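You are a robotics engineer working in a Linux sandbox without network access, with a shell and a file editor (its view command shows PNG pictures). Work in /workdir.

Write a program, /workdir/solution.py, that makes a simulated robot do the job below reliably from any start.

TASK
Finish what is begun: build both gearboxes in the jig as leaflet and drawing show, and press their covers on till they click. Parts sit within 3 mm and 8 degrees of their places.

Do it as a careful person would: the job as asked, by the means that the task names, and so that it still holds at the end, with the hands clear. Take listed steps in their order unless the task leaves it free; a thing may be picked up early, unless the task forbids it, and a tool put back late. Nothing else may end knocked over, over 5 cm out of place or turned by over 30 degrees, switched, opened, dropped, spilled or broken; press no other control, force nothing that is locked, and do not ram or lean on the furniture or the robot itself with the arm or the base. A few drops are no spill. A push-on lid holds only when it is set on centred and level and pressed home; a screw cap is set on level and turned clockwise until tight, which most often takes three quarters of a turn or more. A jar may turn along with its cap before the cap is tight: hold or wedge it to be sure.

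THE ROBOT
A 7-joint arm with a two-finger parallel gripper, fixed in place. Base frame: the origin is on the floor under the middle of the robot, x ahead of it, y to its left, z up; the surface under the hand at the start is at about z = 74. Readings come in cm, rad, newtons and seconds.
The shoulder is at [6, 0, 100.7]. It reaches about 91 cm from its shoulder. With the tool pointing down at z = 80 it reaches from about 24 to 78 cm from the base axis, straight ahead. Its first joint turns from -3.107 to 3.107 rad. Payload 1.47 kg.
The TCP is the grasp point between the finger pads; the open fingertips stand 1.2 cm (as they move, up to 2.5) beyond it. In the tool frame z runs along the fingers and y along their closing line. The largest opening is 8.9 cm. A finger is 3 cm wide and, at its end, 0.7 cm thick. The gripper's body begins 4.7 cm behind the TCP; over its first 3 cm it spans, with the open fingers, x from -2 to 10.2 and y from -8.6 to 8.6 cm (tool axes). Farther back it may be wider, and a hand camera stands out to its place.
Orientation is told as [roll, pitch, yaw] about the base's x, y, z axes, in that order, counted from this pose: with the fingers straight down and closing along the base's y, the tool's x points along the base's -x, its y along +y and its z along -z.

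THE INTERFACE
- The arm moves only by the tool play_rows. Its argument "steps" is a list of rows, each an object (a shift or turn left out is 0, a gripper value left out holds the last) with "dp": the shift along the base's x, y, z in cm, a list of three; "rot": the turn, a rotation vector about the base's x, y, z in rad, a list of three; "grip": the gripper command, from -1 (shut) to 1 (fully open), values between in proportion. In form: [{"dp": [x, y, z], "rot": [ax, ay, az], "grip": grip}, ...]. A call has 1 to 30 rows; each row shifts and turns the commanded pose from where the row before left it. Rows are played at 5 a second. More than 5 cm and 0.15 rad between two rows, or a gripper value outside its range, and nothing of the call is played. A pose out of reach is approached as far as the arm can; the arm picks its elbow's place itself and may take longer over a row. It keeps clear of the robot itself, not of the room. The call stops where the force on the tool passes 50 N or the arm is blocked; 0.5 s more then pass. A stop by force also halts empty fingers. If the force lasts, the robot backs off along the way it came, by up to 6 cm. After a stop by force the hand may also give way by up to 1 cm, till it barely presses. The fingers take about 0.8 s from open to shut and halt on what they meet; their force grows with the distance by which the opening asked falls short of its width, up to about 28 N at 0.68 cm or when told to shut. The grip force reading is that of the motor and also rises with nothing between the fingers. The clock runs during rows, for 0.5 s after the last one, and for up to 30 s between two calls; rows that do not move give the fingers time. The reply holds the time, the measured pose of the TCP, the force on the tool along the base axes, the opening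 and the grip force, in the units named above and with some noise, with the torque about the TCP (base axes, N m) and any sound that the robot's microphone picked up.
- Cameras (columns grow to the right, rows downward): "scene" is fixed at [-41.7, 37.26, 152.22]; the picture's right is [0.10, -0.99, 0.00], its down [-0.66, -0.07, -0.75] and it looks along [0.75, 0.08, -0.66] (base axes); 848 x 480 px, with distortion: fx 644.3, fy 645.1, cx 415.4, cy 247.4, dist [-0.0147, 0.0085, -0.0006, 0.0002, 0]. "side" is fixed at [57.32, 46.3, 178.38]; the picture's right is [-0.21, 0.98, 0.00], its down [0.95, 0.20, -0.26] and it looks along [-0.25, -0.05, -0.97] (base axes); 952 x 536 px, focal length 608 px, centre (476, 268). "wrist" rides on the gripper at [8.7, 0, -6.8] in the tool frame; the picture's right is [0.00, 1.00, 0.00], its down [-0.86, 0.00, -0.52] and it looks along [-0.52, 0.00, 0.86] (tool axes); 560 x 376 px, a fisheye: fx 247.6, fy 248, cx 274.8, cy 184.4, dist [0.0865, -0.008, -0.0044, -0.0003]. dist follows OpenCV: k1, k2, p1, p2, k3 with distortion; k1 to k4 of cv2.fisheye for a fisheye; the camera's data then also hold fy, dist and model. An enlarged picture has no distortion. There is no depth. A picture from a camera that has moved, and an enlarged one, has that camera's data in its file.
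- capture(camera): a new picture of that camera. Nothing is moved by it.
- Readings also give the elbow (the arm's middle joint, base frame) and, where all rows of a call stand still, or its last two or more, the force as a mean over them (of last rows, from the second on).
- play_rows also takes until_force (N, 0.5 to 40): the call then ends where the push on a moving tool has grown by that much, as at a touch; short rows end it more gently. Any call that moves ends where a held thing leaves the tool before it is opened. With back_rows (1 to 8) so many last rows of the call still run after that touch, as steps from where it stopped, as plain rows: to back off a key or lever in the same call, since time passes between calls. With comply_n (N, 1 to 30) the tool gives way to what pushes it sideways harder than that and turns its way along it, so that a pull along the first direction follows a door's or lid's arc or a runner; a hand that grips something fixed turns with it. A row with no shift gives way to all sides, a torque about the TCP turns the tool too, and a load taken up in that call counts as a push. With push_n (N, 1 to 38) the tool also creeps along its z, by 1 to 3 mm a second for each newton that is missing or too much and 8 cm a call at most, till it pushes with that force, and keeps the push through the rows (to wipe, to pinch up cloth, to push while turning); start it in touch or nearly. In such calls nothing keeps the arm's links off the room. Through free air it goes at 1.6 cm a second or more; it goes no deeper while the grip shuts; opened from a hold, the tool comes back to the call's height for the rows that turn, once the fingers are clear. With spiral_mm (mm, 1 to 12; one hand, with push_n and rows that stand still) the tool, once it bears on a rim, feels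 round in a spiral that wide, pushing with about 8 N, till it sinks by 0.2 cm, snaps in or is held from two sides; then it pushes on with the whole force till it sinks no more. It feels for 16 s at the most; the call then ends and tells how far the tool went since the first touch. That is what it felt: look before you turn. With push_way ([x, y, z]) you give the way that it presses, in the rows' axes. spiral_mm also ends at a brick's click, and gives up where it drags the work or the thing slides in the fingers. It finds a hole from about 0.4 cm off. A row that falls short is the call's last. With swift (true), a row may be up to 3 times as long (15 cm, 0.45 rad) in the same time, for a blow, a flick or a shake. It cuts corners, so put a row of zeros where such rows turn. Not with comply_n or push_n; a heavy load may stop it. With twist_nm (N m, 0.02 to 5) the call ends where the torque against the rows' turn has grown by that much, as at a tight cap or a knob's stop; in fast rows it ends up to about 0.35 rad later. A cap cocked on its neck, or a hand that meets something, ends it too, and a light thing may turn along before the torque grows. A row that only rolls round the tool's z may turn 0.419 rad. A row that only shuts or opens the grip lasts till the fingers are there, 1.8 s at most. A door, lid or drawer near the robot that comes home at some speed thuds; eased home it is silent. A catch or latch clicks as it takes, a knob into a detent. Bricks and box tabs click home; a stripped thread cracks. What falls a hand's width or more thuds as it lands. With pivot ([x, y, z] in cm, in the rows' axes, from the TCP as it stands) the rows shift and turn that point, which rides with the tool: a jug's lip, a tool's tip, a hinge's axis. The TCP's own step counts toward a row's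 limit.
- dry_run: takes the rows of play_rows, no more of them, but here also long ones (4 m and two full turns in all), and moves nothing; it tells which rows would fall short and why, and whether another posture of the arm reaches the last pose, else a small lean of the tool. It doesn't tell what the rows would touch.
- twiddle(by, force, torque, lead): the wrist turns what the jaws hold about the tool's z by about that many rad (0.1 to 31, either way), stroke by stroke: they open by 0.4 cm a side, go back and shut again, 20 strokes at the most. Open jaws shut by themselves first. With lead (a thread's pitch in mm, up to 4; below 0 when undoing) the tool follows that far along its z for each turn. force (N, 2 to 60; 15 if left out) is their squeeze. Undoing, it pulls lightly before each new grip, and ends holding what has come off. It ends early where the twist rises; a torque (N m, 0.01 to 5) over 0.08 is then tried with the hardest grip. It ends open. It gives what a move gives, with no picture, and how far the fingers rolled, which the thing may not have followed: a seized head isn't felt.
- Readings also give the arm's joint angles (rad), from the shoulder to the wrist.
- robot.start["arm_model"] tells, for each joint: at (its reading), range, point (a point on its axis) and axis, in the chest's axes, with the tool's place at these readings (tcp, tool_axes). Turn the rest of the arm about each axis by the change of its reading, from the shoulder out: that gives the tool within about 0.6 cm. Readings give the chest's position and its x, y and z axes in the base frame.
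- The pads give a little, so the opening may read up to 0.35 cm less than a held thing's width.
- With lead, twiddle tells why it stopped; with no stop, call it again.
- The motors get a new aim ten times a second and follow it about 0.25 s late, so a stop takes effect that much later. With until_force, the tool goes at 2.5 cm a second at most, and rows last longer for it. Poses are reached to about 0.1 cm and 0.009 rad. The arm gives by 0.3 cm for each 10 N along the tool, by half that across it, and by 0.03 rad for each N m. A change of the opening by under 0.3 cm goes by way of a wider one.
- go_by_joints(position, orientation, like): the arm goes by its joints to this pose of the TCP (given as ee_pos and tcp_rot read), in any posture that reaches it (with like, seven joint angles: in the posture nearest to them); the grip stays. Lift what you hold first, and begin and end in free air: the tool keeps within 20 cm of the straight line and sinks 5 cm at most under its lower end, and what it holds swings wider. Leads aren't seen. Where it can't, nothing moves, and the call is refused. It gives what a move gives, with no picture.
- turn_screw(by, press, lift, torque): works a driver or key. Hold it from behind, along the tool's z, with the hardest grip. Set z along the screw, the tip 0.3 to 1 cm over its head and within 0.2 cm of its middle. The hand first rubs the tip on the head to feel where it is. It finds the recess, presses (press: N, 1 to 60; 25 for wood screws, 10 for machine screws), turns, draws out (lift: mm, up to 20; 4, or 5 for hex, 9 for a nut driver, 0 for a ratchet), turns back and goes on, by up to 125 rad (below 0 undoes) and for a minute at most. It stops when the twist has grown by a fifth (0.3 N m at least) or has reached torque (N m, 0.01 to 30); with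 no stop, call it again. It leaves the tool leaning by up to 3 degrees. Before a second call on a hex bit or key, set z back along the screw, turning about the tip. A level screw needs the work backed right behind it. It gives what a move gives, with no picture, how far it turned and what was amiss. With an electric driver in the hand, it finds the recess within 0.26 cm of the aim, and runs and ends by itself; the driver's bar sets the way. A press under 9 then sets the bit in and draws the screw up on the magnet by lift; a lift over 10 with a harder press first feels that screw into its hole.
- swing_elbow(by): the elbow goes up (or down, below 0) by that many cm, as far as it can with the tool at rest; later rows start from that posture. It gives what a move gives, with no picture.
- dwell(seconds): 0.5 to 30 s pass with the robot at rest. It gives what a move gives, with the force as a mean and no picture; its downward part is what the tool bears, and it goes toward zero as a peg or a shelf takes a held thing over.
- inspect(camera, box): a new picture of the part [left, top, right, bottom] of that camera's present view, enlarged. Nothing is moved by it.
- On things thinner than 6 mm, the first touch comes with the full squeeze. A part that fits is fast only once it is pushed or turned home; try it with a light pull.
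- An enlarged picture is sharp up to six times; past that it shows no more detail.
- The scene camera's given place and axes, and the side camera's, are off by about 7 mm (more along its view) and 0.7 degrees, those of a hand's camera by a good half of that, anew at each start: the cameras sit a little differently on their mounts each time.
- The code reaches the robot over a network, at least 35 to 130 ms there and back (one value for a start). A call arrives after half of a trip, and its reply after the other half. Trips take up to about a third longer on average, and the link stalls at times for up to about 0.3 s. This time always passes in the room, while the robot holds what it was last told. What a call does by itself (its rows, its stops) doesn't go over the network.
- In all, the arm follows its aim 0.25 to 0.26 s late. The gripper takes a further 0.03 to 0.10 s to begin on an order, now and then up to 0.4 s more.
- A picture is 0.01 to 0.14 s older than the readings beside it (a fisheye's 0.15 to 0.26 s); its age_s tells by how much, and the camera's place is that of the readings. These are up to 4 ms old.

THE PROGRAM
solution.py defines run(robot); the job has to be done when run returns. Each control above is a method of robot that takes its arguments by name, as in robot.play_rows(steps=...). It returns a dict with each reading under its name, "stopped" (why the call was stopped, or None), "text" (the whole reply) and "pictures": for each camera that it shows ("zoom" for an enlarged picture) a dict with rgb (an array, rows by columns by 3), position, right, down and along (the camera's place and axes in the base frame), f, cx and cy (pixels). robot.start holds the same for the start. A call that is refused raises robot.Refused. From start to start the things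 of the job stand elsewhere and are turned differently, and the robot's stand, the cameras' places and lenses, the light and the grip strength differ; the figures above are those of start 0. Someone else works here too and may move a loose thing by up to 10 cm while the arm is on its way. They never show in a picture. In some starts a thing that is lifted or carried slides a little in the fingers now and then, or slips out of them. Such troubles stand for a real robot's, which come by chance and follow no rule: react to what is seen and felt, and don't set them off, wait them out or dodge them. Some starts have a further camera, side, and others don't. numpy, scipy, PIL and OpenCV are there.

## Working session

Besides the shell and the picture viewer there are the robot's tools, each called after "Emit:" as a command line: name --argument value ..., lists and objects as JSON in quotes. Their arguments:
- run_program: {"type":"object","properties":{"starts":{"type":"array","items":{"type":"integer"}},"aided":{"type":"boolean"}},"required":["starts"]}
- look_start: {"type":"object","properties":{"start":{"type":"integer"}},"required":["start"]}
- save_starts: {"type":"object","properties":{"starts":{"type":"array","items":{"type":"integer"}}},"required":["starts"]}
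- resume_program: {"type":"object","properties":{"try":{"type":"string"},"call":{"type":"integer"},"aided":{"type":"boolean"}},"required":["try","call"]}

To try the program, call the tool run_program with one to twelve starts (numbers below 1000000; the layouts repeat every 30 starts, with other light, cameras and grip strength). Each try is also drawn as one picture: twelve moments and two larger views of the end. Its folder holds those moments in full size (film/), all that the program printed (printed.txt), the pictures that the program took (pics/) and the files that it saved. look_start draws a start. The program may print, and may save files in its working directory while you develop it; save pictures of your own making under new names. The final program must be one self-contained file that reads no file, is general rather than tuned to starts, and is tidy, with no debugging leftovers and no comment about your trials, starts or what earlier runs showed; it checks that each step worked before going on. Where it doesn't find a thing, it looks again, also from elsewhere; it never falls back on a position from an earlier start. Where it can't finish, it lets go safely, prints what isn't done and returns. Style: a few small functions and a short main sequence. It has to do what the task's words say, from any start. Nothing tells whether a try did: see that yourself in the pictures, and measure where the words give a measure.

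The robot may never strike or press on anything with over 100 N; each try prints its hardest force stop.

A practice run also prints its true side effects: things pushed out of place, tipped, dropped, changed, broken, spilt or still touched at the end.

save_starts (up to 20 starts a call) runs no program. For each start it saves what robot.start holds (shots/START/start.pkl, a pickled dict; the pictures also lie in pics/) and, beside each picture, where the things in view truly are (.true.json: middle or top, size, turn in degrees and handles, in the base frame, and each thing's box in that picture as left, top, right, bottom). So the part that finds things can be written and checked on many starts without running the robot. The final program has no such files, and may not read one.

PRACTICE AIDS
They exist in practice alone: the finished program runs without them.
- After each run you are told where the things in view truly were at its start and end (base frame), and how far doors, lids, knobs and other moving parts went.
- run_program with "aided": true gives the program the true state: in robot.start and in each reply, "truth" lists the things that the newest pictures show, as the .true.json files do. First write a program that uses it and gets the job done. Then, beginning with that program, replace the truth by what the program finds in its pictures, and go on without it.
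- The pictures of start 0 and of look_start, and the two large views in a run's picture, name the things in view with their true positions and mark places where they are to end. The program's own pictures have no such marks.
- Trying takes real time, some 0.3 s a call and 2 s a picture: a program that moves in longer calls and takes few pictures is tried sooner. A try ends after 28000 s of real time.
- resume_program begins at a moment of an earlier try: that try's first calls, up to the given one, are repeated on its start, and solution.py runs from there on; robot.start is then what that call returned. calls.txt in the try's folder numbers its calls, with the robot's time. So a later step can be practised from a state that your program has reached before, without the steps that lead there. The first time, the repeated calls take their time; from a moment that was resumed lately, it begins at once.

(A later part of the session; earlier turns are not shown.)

```bash
cd /workdir; ls; wc -l src/*.py; python3 dev/brief.py runs/025_* | head -150
```

```text
dev
pics
runs
shots
solution.py
src
src_bak_0100
src_bak_0300
src_old
start0
v
  279 src/10_base.py
  121 src/15_models.py
   84 src/20_calibrate.py
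  149 src/30_fit.py
  255 src/40_bench.py
  144 src/50_plan.py
  202 src/60_job.py
 1234 total
== 025_start50 [1518 2772s] end 626 Both gearboxes are built, and their covers have clicked on.
    crow0 224:stage 252:stage 264:touch | crow1 340:NONE 340:sweep 353:stage | stop0 443:ERR1.1 443:stage 452:PICK FAILED 461:stage 468:PICK FAILED 477:stage 503:stage 528:stage | stop1 596:stage 620:NONE 620:sweep 633:stage 658:stage | step0 751:stage | step1 837:stage | cam0 927:NONE 927:sweep 940:stage 947:PICK FAILED 956:stage 963:PICK FAILED 972:stage 995:stage | cam1 1087:ERR3.3 1087:stage 1094:PICK FAILED 1103:stage 1130:stage 1183:hi0.19 1192:sqT | rack0 1256:stage | cove0 1429:ERR0.4 | cove1 1473:ERR0.4
== 025_start51 [1367 2563s] end 686 Both gearboxes are built, and their covers have clicked on.
    moto1 161:stage | crow0 248:NONE 248:sweep 261:stage | crow1 355:NONE 355:sweep 368:stage | stop0 429:stage 451:NONE 451:sweep 464:stage 471:PICK FAILED 480:stage 488:PICK FAILED 497:stage 508:PICK FAILED 517:stage | stop1 606:ERR1.3 606:stage 624:stage 632:PICK FAILED 641:stageR 653:touch 664:stage | step0 751:NONE 751:sweep 764:stage | step1 829:stage 853:NONE 853:sweep 866:stage | cam0 957:stage 983:stage | cam1 1067:stage | cove0 1283:ERR0.5
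== 025_start52 [1577 3023s] end 774 Both gearboxes are built, and their covers have clicked on.
    moto0 73:stage 96:stage | crow0 248:ERR0.8 248:stage 255:PICK FAILED 264:stage 271:PICK FAILED 280:stage | crow1 367:stage 378:touch 391:stage 398:PICK FAILED 407:stage 416:PICK FAILED 425:stage | stop0 517:NONE 517:sweep 530:stage 561:stage 591:stage | stop1 682:ERR1.2 682:stage 689:PICK FAILED 698:stage 723:stage 749:stage | step0 838:stage 847:PICK FAILED 856:NONE 856:sweep 869:stage 879:PICK FAILED 888:NONE 888:sweep 901:stage | step1 991:NONE 991:sweep 1004:stage | cam0 1093:stage | cam1 1177:NONE 1177:sweep 1181:sweep 1197:sweep 1232:stage 1255:stage | rack1 1385:stage | cove1 1544:NONE 1544:sweep
== 025_start53 [1744 3182s] end 741 Both gearboxes are built, and their covers have clicked on.
    moto0 97:ERR0.6 97:stage | moto1 189:stage | crow0 279:stage 322:hi0.17 331:sqT 350:hi0.13 359:sqT | crow1 427:NONE 427:sweep 440:stage 452:PICK FAILED 461:stage 469:PICK FAILED 478:stage 488:PICK FAILED 497:stage 507:PICK FAILED 516:stage 541:stage | stop0 626:stage 655:stage 681:stage 712:stage 740:stage 765:stage | stop1 830:stage 853:NONE 853:sweep 866:stage | step0 956:NONE 956:sweep 969:stage 992:stage | step1 1082:NONE 1082:sweep 1097:stage | cam0 1188:NONE 1188:sweep 1201:stage 1230:stage | cam1 1325:NONE 1325:sweep 1338:stage | rack0 1426:stage 1452:stage 1460:PICK FAILED 1473:stage | rack1 1564:ERR0.7 1571:PICK FAILED
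== 025_start54 [1623 2921s] end 642 Both gearboxes are built, and their covers have clicked on.
    moto0 73:stage 95:stage | crow0 248:stageR 275:stage | crow1 378:NONE 378:sweep 391:stage 415:stage 474:hi0.17 485:sqT | stop0 547:stageR 558:BLOCK 559:touch 561:sweep 574:stage 600:stage | stop1 690:stage 723:stage | step0 822:NONE 822:sweep 835:stage | step1 943:stage 951:PICK FAILED 960:stage | cam0 1047:stage 1110:hi0.16 1119:sqT | cam1 1189:stage 1216:stage | rack1 1402:ERR0.5 1402:stage 1416:PICK FAILED 1425:stage | cove0 1535:ERR0.4 | cove1 1596:ERR0.4
== 025_start55 [1519 2644s] end 542 Both gearboxes are built, and their covers have clicked on.
    crow0 218:stage | crow1 312:stage 340:stage | stop0 406:stage 428:stage 456:stage | stop1 538:stage 561:stage 599:stage 624:stage 650:stage | step0 752:NONE 752:sweep 765:stage | step1 863:NONE 863:sweep 876:stage | cam0 976:NONE 976:sweep 980:sweep 1007:stage | cam1 1095:NONE 1095:sweep 1099:sweep 1124:stage 1178:hi0.16 1187:sqT | rack0 1244:stage | rack1 1332:stage
```

```bash
cd /workdir; cat src/10_base.py src/15_models.py
```

```text
"""Builds both slide gearboxes in the jig, in the leaflet's order, and presses their covers on.

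Lengths are in cm, angles in rad. A fixture's frame has x along the gearbox (from the motor to the
rack), y away from the robot and z up. The hand's frame is the base frame while the tool points
down unturned: the camera is on its -x side and the fingers close along its y.
"""
import contextlib
import itertools
from dataclasses import dataclass

import cv2
import numpy as np
from scipy import ndimage
from scipy.optimize import least_squares, linear_sum_assignment, minimize
from scipy.spatial import ConvexHull
from scipy.spatial.transform import Rotation

UP = np.array([0.0, 0.0, 1.0])
SHOULDER = np.array([6.0, 0.0, 100.7])
TABLE_Z = 74.0
FULL_OPENING = 8.9

CRUISE_Z = 80.5
ATTEMPTS = 16


class Trouble(Exception):
    """A step can't be finished."""


# ---------------------------------------------------------------- poses and pictures

class Pose:
    """A rigid placement: origin p and axes R."""

    def __init__(self, p=(0, 0, 0), R=np.eye(3)):
        self.p, self.R = np.array(p, float), R

    @staticmethod
    def of(x=0.0, y=0.0, z=0.0, roll=0.0, pitch=0.0, yaw=0.0):
        return Pose((x, y, z), Rotation.from_euler("xyz", (roll, pitch, yaw)).as_matrix())

    def __call__(self, points):
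        return np.asarray(points, float) @ self.R.T + self.p

    def __matmul__(self, other):
        return Pose(self(other.p), self.R @ other.R)

    def inverse(self):
        return Pose(-self.p @ self.R, self.R.T)

    def shifted(self, by):
        return Pose(self.p + by, self.R)

    def at_height(self, z):
        return Pose((*self.p[:2], z), self.R)

    def nudged(self, by):
        """Shifted by by[:3] and turned about its origin by by[3:], both in base axes."""
        return Pose(self.p + by[:3], Rotation.from_rotvec(by[3:]).as_matrix() @ self.R)

    def minus(self, other):
        """The nudge that leads from other to this pose."""
        return np.r_[self.p - other.p, Rotation.from_matrix(self.R @ other.R.T).as_rotvec()]

    def backed(self, by):
        """Shifted along its own z."""
        return self.shifted(by * self.R[:, 2])

    @property
    def yaw(self):
        return np.arctan2(self.R[1, 0] - self.R[0, 1], self.R[0, 0] + self.R[1, 1])


class View:
    """A picture with its camera; fix corrects the camera's given place on its mount."""

    def __init__(self, picture, fix=Pose()):
        self.picture, self.rgb = picture, picture["rgb"]
        axes = np.array([picture[k] for k in ("right", "down", "along")]).T
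        self.camera = Pose(picture["position"], Rotation.from_matrix(axes).as_matrix()) @ fix
        self.focal = np.array([picture["f"], picture.get("fy", picture["f"])])
        self.centre = np.array([picture["cx"], picture["cy"]])

    def project(self, points):
        q = (points - self.camera.p) @ self.camera.R
        if self.picture.get("model") != "fisheye":
            return self.centre + self.focal * q[..., :2] / np.maximum(q[..., 2:], 1e-3)
        radius = np.hypot(q[..., :1], q[..., 1:2]) + 1e-9
        angle = np.arctan2(radius, q[..., 2:])
        angle = angle * np.polyval([*self.picture["dist"][::-1], 1], np.minimum(angle, 1.4) ** 2)
        return self.centre + self.focal * q[..., :2] * angle / radius

    def middle(self, z):
        """The point at this height that an enlarged picture shows in its middle."""
        ray = self.camera.R @ np.r_[(np.divide(self.rgb.shape[1::-1], 2) - self.centre) / self.focal, 1]
        return self.camera.p + ray * (z - self.camera.p[2]) / ray[2]

    def sample(self, points):
        """The picture's colours at a grid of points; zero outside the picture."""
        return cv2.remap(np.float32(self.rgb), np.float32(self.project(points)), None, cv2.INTER_LINEAR)


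class Sheet:
    """A grid of points on the x-y plane of a frame, to draw pictures to scale on."""

    def __init__(self, frame, size, step):
        self.frame, self.step = frame, step
        x, y = (np.arange(-round(s / 2 / step), round(s / 2 / step) + 1) * step for s in size)
        self.corner = np.array([x[0], y[0]])
        self.points = frame(np.dstack([*np.meshgrid(x, y), np.zeros((len(y), len(x)))]))

    def pose(self, cell, turn=0.0):
        return self.frame @ Pose.of(*(self.corner + np.array(cell) * self.step), yaw=turn)

    def cells(self, points):
        return ((points - self.frame.p) @ self.frame.R[:, :2] - self.corner) / self.step

    def index(self, points):
        """The rows and columns of the cells under the points."""
        cells = np.clip(self.cells(points).round().astype(int), 0, np.subtract(self.points.shape[1::-1], 1))
        return cells[..., 1], cells[..., 0]


def blueness(rgb):
    return np.log((rgb[..., 2] + 4) / (rgb[..., 0] + 4))


def outlines(mask):
    return cv2.findContours(mask.astype(np.uint8), cv2.RETR_EXTERNAL, cv2.CHAIN_APPROX_NONE)[0]


def long_box(outline):
    """Middle, length, width and direction of the smallest rectangle round an outline."""
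    middle, (length, width), turn = cv2.minAreaRect(outline)
    if length < width:
        length, width, turn = width, length, turn + 90
    return middle, length, width, np.radians(turn)


# ---------------------------------------------------------------- the hand

def tip_depth(opening):
    """How far the fingertips stand below the TCP at this opening."""
    return 5.5 * np.sqrt(1 - (opening / 11 - 0.148) ** 2) - 3.0


def wrapped(angle):
    return (angle + np.pi) % (2 * np.pi) - np.pi


def bearing(pose):
    return np.arctan2(pose.p[1], pose.p[0] - SHOULDER[0])


def wrist_yaw(pose):
    """The pose's yaw, counted within the one full turn that the last joint has there."""
    return bearing(pose) - (bearing(pose) - pose.yaw) % (2 * np.pi)


def in_reach(pose):
    """Whether the arm is long enough for the pose, and the last joint is well off its ends."""
    wrist = pose.backed(24.7).p - SHOULDER
    return (np.linalg.norm(wrist) < 71 and np.hypot(*wrist[:2]) > 22
            and abs(bearing(pose) - wrist_yaw(pose) - np.pi) < 2.6)


def leaning(point, angle):
    """A frame at the point whose z leans toward the robot, so that a hand in it reaches farther."""
    way = np.cross(point - SHOULDER, UP)
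    return Pose(point).nudged(np.r_[0, 0, 0, angle * way / np.linalg.norm(way)])


class Hand:
    """Moves the hand and takes its pictures."""

    def __init__(self, robot):
        self.robot, self.reading = robot, robot.start
        self.opening, self.sounds = FULL_OPENING, []
        self.lens, self.fix = robot.start["pictures"]["wrist"], Pose()
        self.mount = self.pose.inverse() @ View(self.lens).camera
        self.take_stock()

    @property
    def pose(self):
        return Pose.of(*self.reading["ee_pos"], *self.reading["tcp_rot"])

    @property
    def width(self):
        return self.reading["grip_width"]

    def take_stock(self):
        """Takes the present pose as the one that the next row starts from."""
        joints, self.aim = self.reading["joint angles"], self.pose
        rough = bearing(self.aim) - np.pi - joints[6]
        self.yaw = rough + wrapped(self.aim.yaw - rough)

    def row(self, nudge=np.zeros(6)):
        grip = float(np.clip(2 * self.opening / FULL_OPENING - 1, -1, 1))
        return {"dp": nudge[:3].tolist(), "rot": nudge[3:].tolist(), "grip": grip}

    def play(self, rows, **options):
        """Plays rows; tells whether all of them ran."""
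        for first in range(0, len(rows), 30):
            self.reading = self.robot.play_rows(steps=rows[first:first + 30], **options)
            self.sounds += [line for line in self.reading["text"].splitlines() if line.startswith("heard")]
            if self.reading["stopped"] or "out of reach" in self.reading["text"]:
                self.take_stock()
                return False
        return True

    def rows_to(self, goal, step):
        """Rows along the straight line to goal, turning the way that the last joint allows."""
        start, first_yaw, last_yaw = self.aim, self.yaw, wrist_yaw(goal)
        leans = [Rotation.from_matrix(p.R @ Pose.of(yaw=-p.yaw).R).as_rotvec() for p in (start, goal)]
        turn = abs(last_yaw - first_yaw) + np.linalg.norm(leans[1] - leans[0])
        count = int(max(np.linalg.norm(goal.p - start.p) / step, turn / 0.14) - 1e-3) + 1
        rows = []
        for t in np.arange(1, count + 1) / count:
            self.yaw = first_yaw + t * (last_yaw - first_yaw)
            upright = Pose.of(*(start.p + t * (goal.p - start.p)), yaw=self.yaw)
            pose = upright.nudged(np.r_[0, 0, 0, leans[0] + t * (leans[1] - leans[0])])
            rows.append(self.row(pose.minus(self.aim)))
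            self.aim = pose
        return rows

    def go(self, *poses, step=4.5, **options):
        """Goes through the poses with a short rest at each; tells whether nothing stopped it."""
        rows = []
        for pose in poses:
            rows += self.rows_to(pose, step) + [self.row()]
        return self.play(rows, **options)

    def feel_to(self, goal, force, step=0.4):
        """Goes slowly to goal, stopping at a touch; tells whether it got that far down."""
        return self.go(goal, step=step, until_force=force) or (self.pose.p - goal.p) @ goal.R[:, 2] < 0.12

    def settle(self, goal, tolerance, force=5):
        """Feels its way to just above goal, and comes down on it till it is met within the tolerance (hand axes)."""
        if not self.feel_to(goal.backed(0.3), force):
            return False
        for count in range(30):
            self.aim = self.aim.nudged(self.pose.minus(self.aim) / (count + 2))
            if not self.play(self.rows_to(goal.backed(0.2), 1) + self.rows_to(goal, 1) + [self.row()] * 2):
                return False
            miss = (self.pose.p - goal.p) @ goal.R
            if (np.abs(miss) < np.multiply(tolerance, 1 + count / 20)).all() or miss[2] > 0.25:
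                break
        return miss[2] < 0.25

    def open_to(self, opening, rows=3):
        self.opening = opening
        self.play([self.row()] * rows)

    def unwind(self):
        """Brings the elbow back over the line from shoulder to hand."""
        pose = self.aim
        joints = [bearing(pose), 0, 0, 2, 0, 1, bearing(pose) - wrist_yaw(pose) - np.pi]
        with contextlib.suppress(self.robot.Refused):
            self.reading = self.robot.go_by_joints(
                position=pose.p.tolist(), orientation=Rotation.from_matrix(pose.R).as_euler("xyz").tolist(), like=joints)
        self.take_stock()

    def look(self):
        self.reading = self.robot.dwell(seconds=1)
        return View(self.robot.capture(camera="wrist")["pictures"]["wrist"], self.fix)

    def zoom(self, points, rest=True):
        """An enlarged picture of the part of the hand camera's view that holds these points."""
        if rest:
            self.reading = self.robot.dwell(seconds=1)
        lens = View(self.lens)
        lens.camera = self.pose @ self.mount @ self.fix
        pixels = np.clip(lens.project(points), 0, lens.rgb.shape[1::-1])
        low, high = pixels.min(0), pixels.max(0)
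        half = max(45, (high - low).max() / 2 + 4)
        box = np.r_[(low + high) / 2 - half, (low + high) / 2 + half]
        box = np.clip(box, 0, lens.rgb.shape[1::-1] * 2).astype(int).tolist()
        return View(self.robot.inspect(camera="wrist", box=box)["pictures"]["zoom"], self.fix)


# ---------------------------------------------------------------- the things

def box(x, y, z):
    """The corners of a box, from its spans."""
    return np.array(list(itertools.product(x, y, z)), float)


def drum(diameter, span, axis=1, flats=9.0):
    """The corners of a cylinder round the x or y axis, perhaps cut flat above and below."""
    angles = np.linspace(0, 2 * np.pi, 16, endpoint=False)
    ring = diameter / 2 * np.c_[np.cos(angles), np.sin(angles)]
    ring[:, 1] = np.clip(ring[:, 1], -flats / 2, flats / 2)
    return np.vstack([np.insert(ring, axis, end, axis=1) for end in span])


def axle(*hub):
    return [("steel", drum(0.18, (-1.1, hub[0]))), ("steel", drum(0.18, (hub[1], 1.1)))]


def filled(corners, step):
    """Points all through a convex piece."""
    spans = [np.linspace(low, high, int((high - low) / step) + 2) for low, high in zip(corners.min(0), corners.max(0))]
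    grid, faces = box(*spans), ConvexHull(corners).equations
    return np.vstack([corners, grid[(grid @ faces[:, :3].T + faces[:, 3]).max(1) < 1e-6]])


class Shape:
    """Convex pieces, each given by its colour and corners; the first is the most telling."""

    def __init__(self, *pieces):
        self.colours, self.pieces = zip(*pieces)
        self.corners = np.vstack(self.pieces)
        self.splits = np.cumsum([len(piece) for piece in self.pieces])[:-1]
        self.middles = np.array([piece.mean(0) for piece in self.pieces])
        self.radius = np.linalg.norm(self.corners, axis=1).max()
        self.cloud = np.vstack([filled(piece, 0.06) for piece in self.pieces])


@dataclass(eq=False)
class Kind:
    """A sort of part. Its frame is that of its seat, which is given in the housing's frame."""
    name: str
    shape: Shape
    seat: tuple
    tips: tuple = (0, 0, -0.55)    # where the fingertips hold it on the way to its seat
    width: float = 2.2             # how wide it is there
    rolls: tuple = range(-60, 61, 20)    # how it may come to lie, in degrees about its x
    pitches: tuple = (0,)                # and about its y
    on_axle: bool = True

    @property
    def round(self):
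        return self.on_axle and len(self.pitches) == 1


@dataclass(eq=False)
class Part:
    kind: Kind
    pose: Pose
    lost: bool = False     # it may be anywhere; its pose is where it was last known to be
    askew: bool = False    # it is about where its pose says, but may lie anyhow


MOTOR = Kind("motor", Shape(
    ("blue", drum(2, (-1.5, -1), 0, 1.54)), ("blue", drum(0.9, (-1.68, -1.5), 0)),
    ("grey", drum(2, (-1, 1), 0, 1.54)), ("white", drum(0.55, (1.18, 1.62), 0))),
    (-3.88, 0, 1.85), (-0.3, 0, -0.25), 1.94, (0, 90), (0, -90), False)
CROWN = Kind("crown wheel", Shape(
    ("green", drum(1.4, (0.34, 0.6))), ("green", drum(0.5, (-0.6, 0.34))), *axle(-0.6, 0.6)),
    (-1.73, 0, 1.8), (0, 0.03, -0.55))
PAWL = Kind("stop pawl", Shape(
    ("white", box((-1.25, 1.15), (-0.5, -0.22), (-0.55, -0.25))), ("white", drum(0.52, (-0.5, 0.15))),
    ("white", drum(0.4, (0.15, 0.58))), *axle(-0.5, 0.58)), (0.23, 0, 1.8),
    rolls=range(-50, 51, 25), pitches=(0, 30, 90, 120, 160, 200, 240, 270, 330))
STEP = Kind("step wheel", Shape(
    ("white", drum(1.3, (-0.1, 0.12))), ("white", drum(0.52, (0.12, 0.52))), *axle(-0.1, 0.52)), (-0.76, 0, 1.8))
CAM = Kind("cam wheel", Shape(
    ("yellow", drum(1.42, (0.2, 0.48))), ("yellow", drum(0.5, (-0.08, 0.2))), *axle(-0.08, 0.48)),
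    (1.25, 0, 1.8), (0, 0.03, -0.55))
RACK = Kind("rack", Shape(
    ("slate", box((-2.3, 1.9), (-0.075, 0.595), (-0.3, 0.15))), ("white", box((1.9, 2.3), (-0.05, 0.57), (-0.3, 0.15))),
    ("slate", box((1.15, 1.85), (-0.6, -0.075), (-0.3, 0.3)))),
    (4.35, 0, 1.4), (-0.6, 0.26, -0.17), 0.67, (0, 90, 180, 270), (0,), False)
COVER = Kind("cover", Shape(
    ("dark", box((-5.7, 2.08), (-1.3, 1.3), (-0.5, 0.5))), ("dark", box((2.08, 5.7), (-1, 1), (-0.5, 0.5)))),
    (0, 0, 2.5), (-0.5, 0, -0.15), 2.6, (0, 90), (0,), False)
LEAFLET_ORDER = (MOTOR, CROWN, PAWL, STEP, CAM, RACK, COVER)

HOUSING = Shape(*[("housing", box(*spans)) for spans in (
    ((-5.58, 2.08), (-1.3, 1.3), (1.97, 2)), ((2.08, 5.7), (-1, 1), (1.07, 1.1)),
    ((-5.7, -5.58), (-1.3, -1.05), (1.97, 2)), ((-5.7, -5.58), (1.05, 1.3), (1.97, 2)),
    ((2.08, 5.7), (0.78, 1), (1.1, 2)), ((2.08, 4.6), (-1, -0.78), (1.1, 2)))])
NOTCH = 0.31
SLOT_X, SLOT_WIDTH = 6.12, 1.56    # the gap in the jig's end wall that the rack lies in
JIG_TOP = 2.0
POCKETS = (Pose.of(0, 2.2), Pose.of(0, -2.2))
JIG = Shape(*[("black", box((-5.8, 5.8), y, (1.9, JIG_TOP))) for y in ((0.85, 3.55), (-3.55, -0.85))],
            *[("table", box((-5.8, 5.8), y, (1.9, JIG_TOP))) for y in ((3.55, 4.3), (-0.85, 0.85), (-4.3, -3.55))],
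            *[("table", box(x, (-4.3, 4.3), (1.9, JIG_TOP))) for x in ((5.8, 6.5), (-6.5, -5.8))],
            *[("dark", box(x, (-1.15, 1.15), (0, 0.3))) for x in ((6.5, 8.7), (-8.7, -6.5))])

TRAY_SIZE = (18.8, 11.0)
TRAY_TOP = 0.6
TRAY_SCREWS = box((-8.8, 8.8), (-4.9, 4.9), (0.7,))
FORKS = [Pose(spot) for spot in box((-6.6, -2.2, 2.2, 6.6), (-2.4, 2.6), (1.6,))]
TRAY = Shape(("tray", box((-9.4, 9.4), (-5.5, 5.5), (0, TRAY_TOP))),
             *[("tray", fork(box((-0.38, 0.38), y, (-1, 0.25)))) for fork in FORKS for y in ((0.72, 0.9), (-0.9, -0.72))])

# Ranges of yellowness, greenness and brightness (logarithms, with the table's colour as the gauge).
COLOURS = {"table": ((0.13, 0.5), (-0.16, 0.04), (-2.0, 0.9)), "housing": ((-9, 0.22), (-9, 9), (-9, 9)),
           "white": ((-0.3, 0.13), (-0.1, 0.12), (-0.7, 9)), "steel": ((-0.35, 0.15), (-0.1, 0.15), (-1.1, 9)),
           "grey": ((-0.35, 0.14), (-0.1, 0.2), (-1.5, 9)), "dark": ((-0.35, 0.14), (-9, 9), (-9, 9)),
           "slate": ((-0.35, 0.12), (0.01, 0.22), (-1.6, 9)),
           "green": ((0.45, 9), (0.06, 9), (-1.6, 9)), "yellow": ((0.6, 9), (-0.3, 0.03), (-0.95, 9)),
           "blue": ((-9, -0.95), (-9, 9), (-9, 9)), "tray": ((-9, -0.35), (-9, 9), (-9, 9)),
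           "black": ((-0.5, 0.3), (-9, 9), (-9, -1.1))}
COLOUR_BLUR = np.array([0.05, 0.04, 0.25], np.float32)
TABLE_TINT = np.array([1.1, 1.03, 0.92], np.float32)
TONE_AXES = np.array([[0.5, -1, 1 / 3], [1, 1, 1 / 3], [-1.5, 0, 1 / 3]], np.float32)
```

```bash
cd /workdir; cat src/20_calibrate.py src/30_fit.py
```

```text
# ---------------------------------------------------------------- the tray, and the camera's place on the hand

def spot_tray(view):
    """The misfit and rough frame of the blue patch that is most like the tray."""
    sheet = Sheet(Pose((40, 10, TABLE_Z + TRAY_TOP)), (110, 170), 0.3)
    blue = ndimage.binary_closing(blueness(view.sample(sheet.points)) > 0.38)
    best = (np.inf, None)
    for outline in outlines(blue):
        middle, length, width, turn = long_box(outline)
        misfit = np.abs(np.array([length, width]) * sheet.step / TRAY_SIZE - 1).sum()
        misfit += 1 - cv2.contourArea(outline) / max(length * width, 1)
        if misfit < best[0]:
            frame = sheet.pose(middle, turn).at_height(TABLE_Z)
            faces_robot = frame.R[:, 1] @ (frame.p - SHOULDER) < 0
            best = (misfit, frame @ Pose.of(yaw=np.pi * faces_robot))
    return best


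def screw_pixels(view, tray, slack):
    """Pairs of a screw's place on the tray and its pixel, for the screws that show clearly."""
    sheet = Sheet(tray.shifted(TRAY_SCREWS[0, 2] * UP), np.add(TRAY_SIZE, 5), 0.025)
    blue = cv2.GaussianBlur(blueness(view.sample(sheet.points)), None, 1)
    labels, _ = ndimage.label(blue < np.median(blue[blue > 0.38]) - 0.25)
    pairs = []
    for label, area in enumerate(np.bincount(labels.ravel()) * sheet.step ** 2):
        if 0.2 < area < 0.55:
            middle, axes, _ = cv2.fitEllipse(cv2.convexHull(outlines(labels == label)[0]))
            spot = sheet.pose(middle).p
            gaps = np.linalg.norm(tray(TRAY_SCREWS) - spot, axis=1)
            if gaps.min() < slack and max(axes) < 1.35 * min(axes):
                pairs.append((TRAY_SCREWS[gaps.argmin()], view.project(spot)))
    return pairs


def solve_mount(pictures, rough):
    """The hand camera's true place on its mount and the tray's frame, from pictures of its screws."""
    def unpack(x):
        return Pose().nudged(x[:6]), rough @ Pose.of(x[6], x[7], yaw=x[8])

    def misses(x):
        fix, tray = unpack(x)
        return np.concatenate([x[:3], 60 * x[3:6], *(View(picture, fix).project(tray(screw)) - pixel
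                                                     for picture, screw, pixel in sightings)])

    best = np.zeros(9)
    for slack in (2.6, 0.7):
        fix, tray = unpack(best)
        sightings = [(picture, *pair) for picture in pictures for pair in screw_pixels(View(picture, fix), tray, slack)]
        best = least_squares(misses, best, loss="soft_l1").x
    from_both_sides = len(sightings) > 1.3 * len(pictures)
    return unpack(best) if from_both_sides and np.median(np.abs(misses(best))) < 1.5 else None


def find_tray(hand):
    """The tray's rough frame: from the pictures of the start, or else from looks round the table."""
    views = [View(picture) for picture in hand.robot.start["pictures"].values()]
    for angle in np.radians((45, 0, 75, -35)):
        misfit, tray = min(map(spot_tray, views), key=lambda pair: pair[0])
        if misfit < 1.2:
            hand.go(Pose(tray((0, -5, 0))).at_height(hand.aim.p[2]), tray @ Pose.of(0, -2, 18))
            misfit, tray = spot_tray(hand.look())
            if misfit < 0.4:
                return tray
        hand.go(hand.aim.at_height(105), Pose.of(*SHOULDER[:2], yaw=angle) @ Pose.of(38, 0, 105, yaw=-np.pi / 2))
        views = [hand.look(), View(hand.robot.capture(camera="scene")["pictures"]["scene"])]
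    raise Trouble("the tray of wheels wasn't found")


def calibrate(hand):
    """Looks at the tray's screws from both sides, corrects the hand camera, and gives the tray's frame."""
    tray, pictures = find_tray(hand), []
    for rise in (0, 2, 4):
        for yaw, way in ((np.pi, -1), (0, 1)):
            hand.go(Pose(tray((8, -8, 14)), hand.aim.R), tray @ Pose.of(8, -8, 14, yaw=yaw))
            for x, (ahead, height) in itertools.product((-8.8 * way, 8.8 * way), ((0, 11), (6, 7))):
                hand.go(tray @ Pose.of(x + way * ahead, -1, height + rise, yaw=yaw))
                pictures.append(hand.zoom(tray(box((x - 0.8, x + 0.8), (-6.6, 6.6), (TRAY_TOP,)))).picture)
        solution = solve_mount(pictures, tray)
        if solution:
            hand.fix, tray = solution
            return tray
    raise Trouble("the tray's screws weren't seen well enough to set the hand camera by")


# ---------------------------------------------------------------- matching shapes to pictures

FLAT, FREE = [0, 1, 5], [0, 1, 2, 3, 4, 5]
FLIP = Pose.of(yaw=np.pi)


class Sight:
    """A view drawn on a sheet, read as how well each cell matches a colour: -1 to 1, or 0 if it can't tell."""

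    def __init__(self, view, sheet, table_colour):
        self.eye, self.sheet, self.maps = view.camera.p, sheet, {}
        rgb = view.sample(sheet.points)
        self.tones = np.log(rgb / table_colour * TABLE_TINT + 0.03) @ TONE_AXES
        rays = (sheet.points - self.eye) @ view.camera.R
        above_fingers = rays[..., 1] < 0.07 * rays[..., 2]
        self.seen = above_fingers & ndimage.binary_erosion(rgb.any(2))
        self.free = self.seen.copy()

    def __getitem__(self, colour):
        if colour not in self.maps:
            low, high = np.array(COLOURS[colour], np.float32).T
            margin = (np.minimum(self.tones - low, high - self.tones) / COLOUR_BLUR).min(2)
            self.maps[colour] = np.clip(margin, -np.float32(self.seen), np.float32(self.free))
        return self.maps[colour]

    def draw(self, shape, pose, border=0):
        """A window on the sheet and, in it, the number (from 1) of the piece that each cell shows."""
        rays = pose(shape.corners) - self.eye
        cells = self.sheet.cells(self.eye + rays * (self.sheet.frame.p[2] - self.eye[2]) / rays[:, 2:])
        size = np.array(self.seen.shape[::-1])
        low = np.clip(cells.min(0) - border, 0, size - 1).astype(int)
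        high = np.clip(cells.max(0) + border + 2, low + 1, size).astype(int)
        labels = np.zeros((high - low)[::-1], np.uint8)
        pieces = np.split(((cells - low) * 16).astype(np.int32), shape.splits)
        for piece in np.argsort(-np.linalg.norm(pose(shape.middles) - self.eye, axis=1)):
            cv2.fillConvexPoly(labels, cv2.convexHull(pieces[piece]), int(piece) + 1, cv2.LINE_8, 4)
        return np.s_[low[1]:high[1], low[0]:high[0]], labels

    def account_for(self, shape, pose):
        """Keeps the cells that show this thing from speaking for another."""
        window, labels = self.draw(shape, pose, 4)
        for piece, colour in enumerate(shape.colours, 1):
            shown = ndimage.binary_dilation(labels == piece, iterations=3) & (self[colour][window] > -0.9)
            self.free[window][shown] = False
        self.maps = {}

    def match(self, shape, pose):
        """The summed match of the cells that the shape covers at this pose."""
        window, labels = self.draw(shape, pose)
        scale = (self.eye[2] - pose.p[2]) / (self.eye[2] - self.sheet.frame.p[2])
        return scale ** 2 * sum(self[colour][window][labels == piece].sum() for piece, colour in enumerate(shape.colours, 1))

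    def scan(self, shape, turn, alone=0):
        """The best match of the shape with this turn anywhere on the sheet, and its pose there.

        If the shape is to lie alone, all that is round it and isn't known counts against it.
        """
        pose = self.sheet.frame @ turn
        (rows, columns), labels = self.draw(shape, pose, 8)
        colours = np.array(["", *shape.colours])[labels]
        layers = [(self[colour], colours == colour) for colour in set(shape.colours)]
        layers += [(np.minimum(self["table"], 0) * self.free, rim_of(labels))] * alone
        answer = sum(cv2.filter2D(values, -1, np.float32(mask), borderType=cv2.BORDER_CONSTANT) for values, mask in layers)
        _, best, _, cell = cv2.minMaxLoc(answer)
        middle = [(span.start + span.stop) // 2 for span in (columns, rows)]
        return best, pose.shifted(self.sheet.pose(cell).p - self.sheet.pose(middle).p)


def rim_of(labels):
    return ndimage.binary_dilation(labels, iterations=7) & ~ndimage.binary_dilation(labels, iterations=3)


def match(sights, shape, pose):
    return sum(sight.match(shape, pose) for sight in sights)


def likeness(sights, shape, pose):
    """About 1 if the colours are right all over the shape and stop at its outline."""
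    sums = np.zeros(4)
    for sight in sights:
        window, labels = sight.draw(shape, pose, 8)
        rim = rim_of(labels)
        sums += (sight.match(shape, pose), sight.seen[window][labels > 0].sum(),
                 sight[shape.colours[0]][window][rim].sum(), sight.seen[window][rim].sum())
    return min(sums[0] / (sums[1] + 100), 0.3 - sums[2] / (sums[3] + 100))


def fit(sights, shape, pose, freedoms, reach, trials):
    """The match and the pose nearby at which the shape matches the sights best."""
    scale = np.eye(6)[freedoms] * np.r_[1, 1, 1, [1 / shape.radius] * 3]

    def misfit(x):
        trial = pose.nudged(x @ scale)
        return -match(sights, shape, trial) if -0.5 < trial.p[2] - TABLE_Z < 4.5 else 1e9

    simplex = np.vstack([np.zeros(len(scale)), reach * np.eye(len(scale))])
    result = minimize(misfit, simplex[0], method="Nelder-Mead",
                      options=dict(initial_simplex=simplex, maxfev=trials, xatol=0.004, fatol=np.inf))
    return -result.fun, pose.nudged(result.x @ scale)


def best_fit(sights, shape, guesses, freedoms):
    """Fits ever fewer of the guesses ever more finely."""
    fits = [(match(sights, shape, pose), pose) for pose in guesses]
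    for keep, reach, trials in ((len(freedoms) ** 2, 0.3, 15), (3, -0.2, 30), (1, 0.1, 40), (1, -0.05, 40)):
        fits = sorted(fits, key=lambda pair: -pair[0])[:keep]
        fits = [fit(sights, shape, pose, freedoms, reach, trials * len(freedoms)) for _, pose in fits]
    return fits[0][1]


def turns(rolls=(0,), pitches=(0,), step=20):
    """All the ways to lie with these rolls and pitches (in degrees)."""
    return [Pose.of(roll=roll, yaw=yaw) @ Pose.of(pitch=pitch)
            for roll, pitch, yaw in np.radians(box(rolls, pitches, range(0, 360, step)))]


def spot(sights, shape, ways, height):
    """Where, in views from afar, the shape most likely is; None if nothing is like it."""
    best, pose = max((sight.scan(shape, way.shifted((height - sight.sheet.frame.p[2]) * UP), alone=1)
                      for sight in sights for way in ways), key=lambda pair: pair[0])
    return best_fit(sights, shape, [pose, pose @ FLIP], FLAT) if best > 10 else None


def account_for(sights, shape, pose):
    for sight in sights:
        sight.account_for(shape, pose)


def shift_to_edges(views, strips, edges, shifts):
    """Of the shifts along the strips, the one that lays these edges on the sharpest steps in the pictures."""
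    contrast = 0
    for view, strip in itertools.product(views, strips):
        shade = view.sample(strip.points).mean(2)
        slope = np.abs(ndimage.gaussian_filter(np.log(shade + 8), (6, 2), order=(0, 1)))
        slope = (np.sqrt(slope) * (ndimage.minimum_filter(shade, 25) > 0)).mean(0)
        places = strip.corner[0] + strip.step * np.arange(len(slope))
        contrast += np.interp(np.add.outer(shifts, np.ravel(edges)), places, slope).sum(1)
    return shifts[contrast.argmax()]


def by_edges(views, housing):
    """The housing's pose, shifted to where the pictures show the edges of its walls and notches."""
    across = Sheet(housing @ Pose.of(-0.3, 0, JIG_TOP, yaw=np.pi / 2), (3.2, 4.4), 0.01)
    y = shift_to_edges(views, [across], np.outer((1, -1), (0.8, 1.15, 1.3)), np.arange(-0.12, 0.12, 0.005))
    walls = [Sheet(housing @ Pose.of(0, y + side, JIG_TOP), (5, 0.24), 0.01) for side in (-0.97, 0.97)]
    notches = np.add.outer([kind.seat[0] for kind in LEAFLET_ORDER if kind.on_axle], (-NOTCH / 2, NOTCH / 2))
    return housing @ Pose.of(shift_to_edges(views, walls, notches, np.arange(-0.15, 0.33, 0.005)), y)
```

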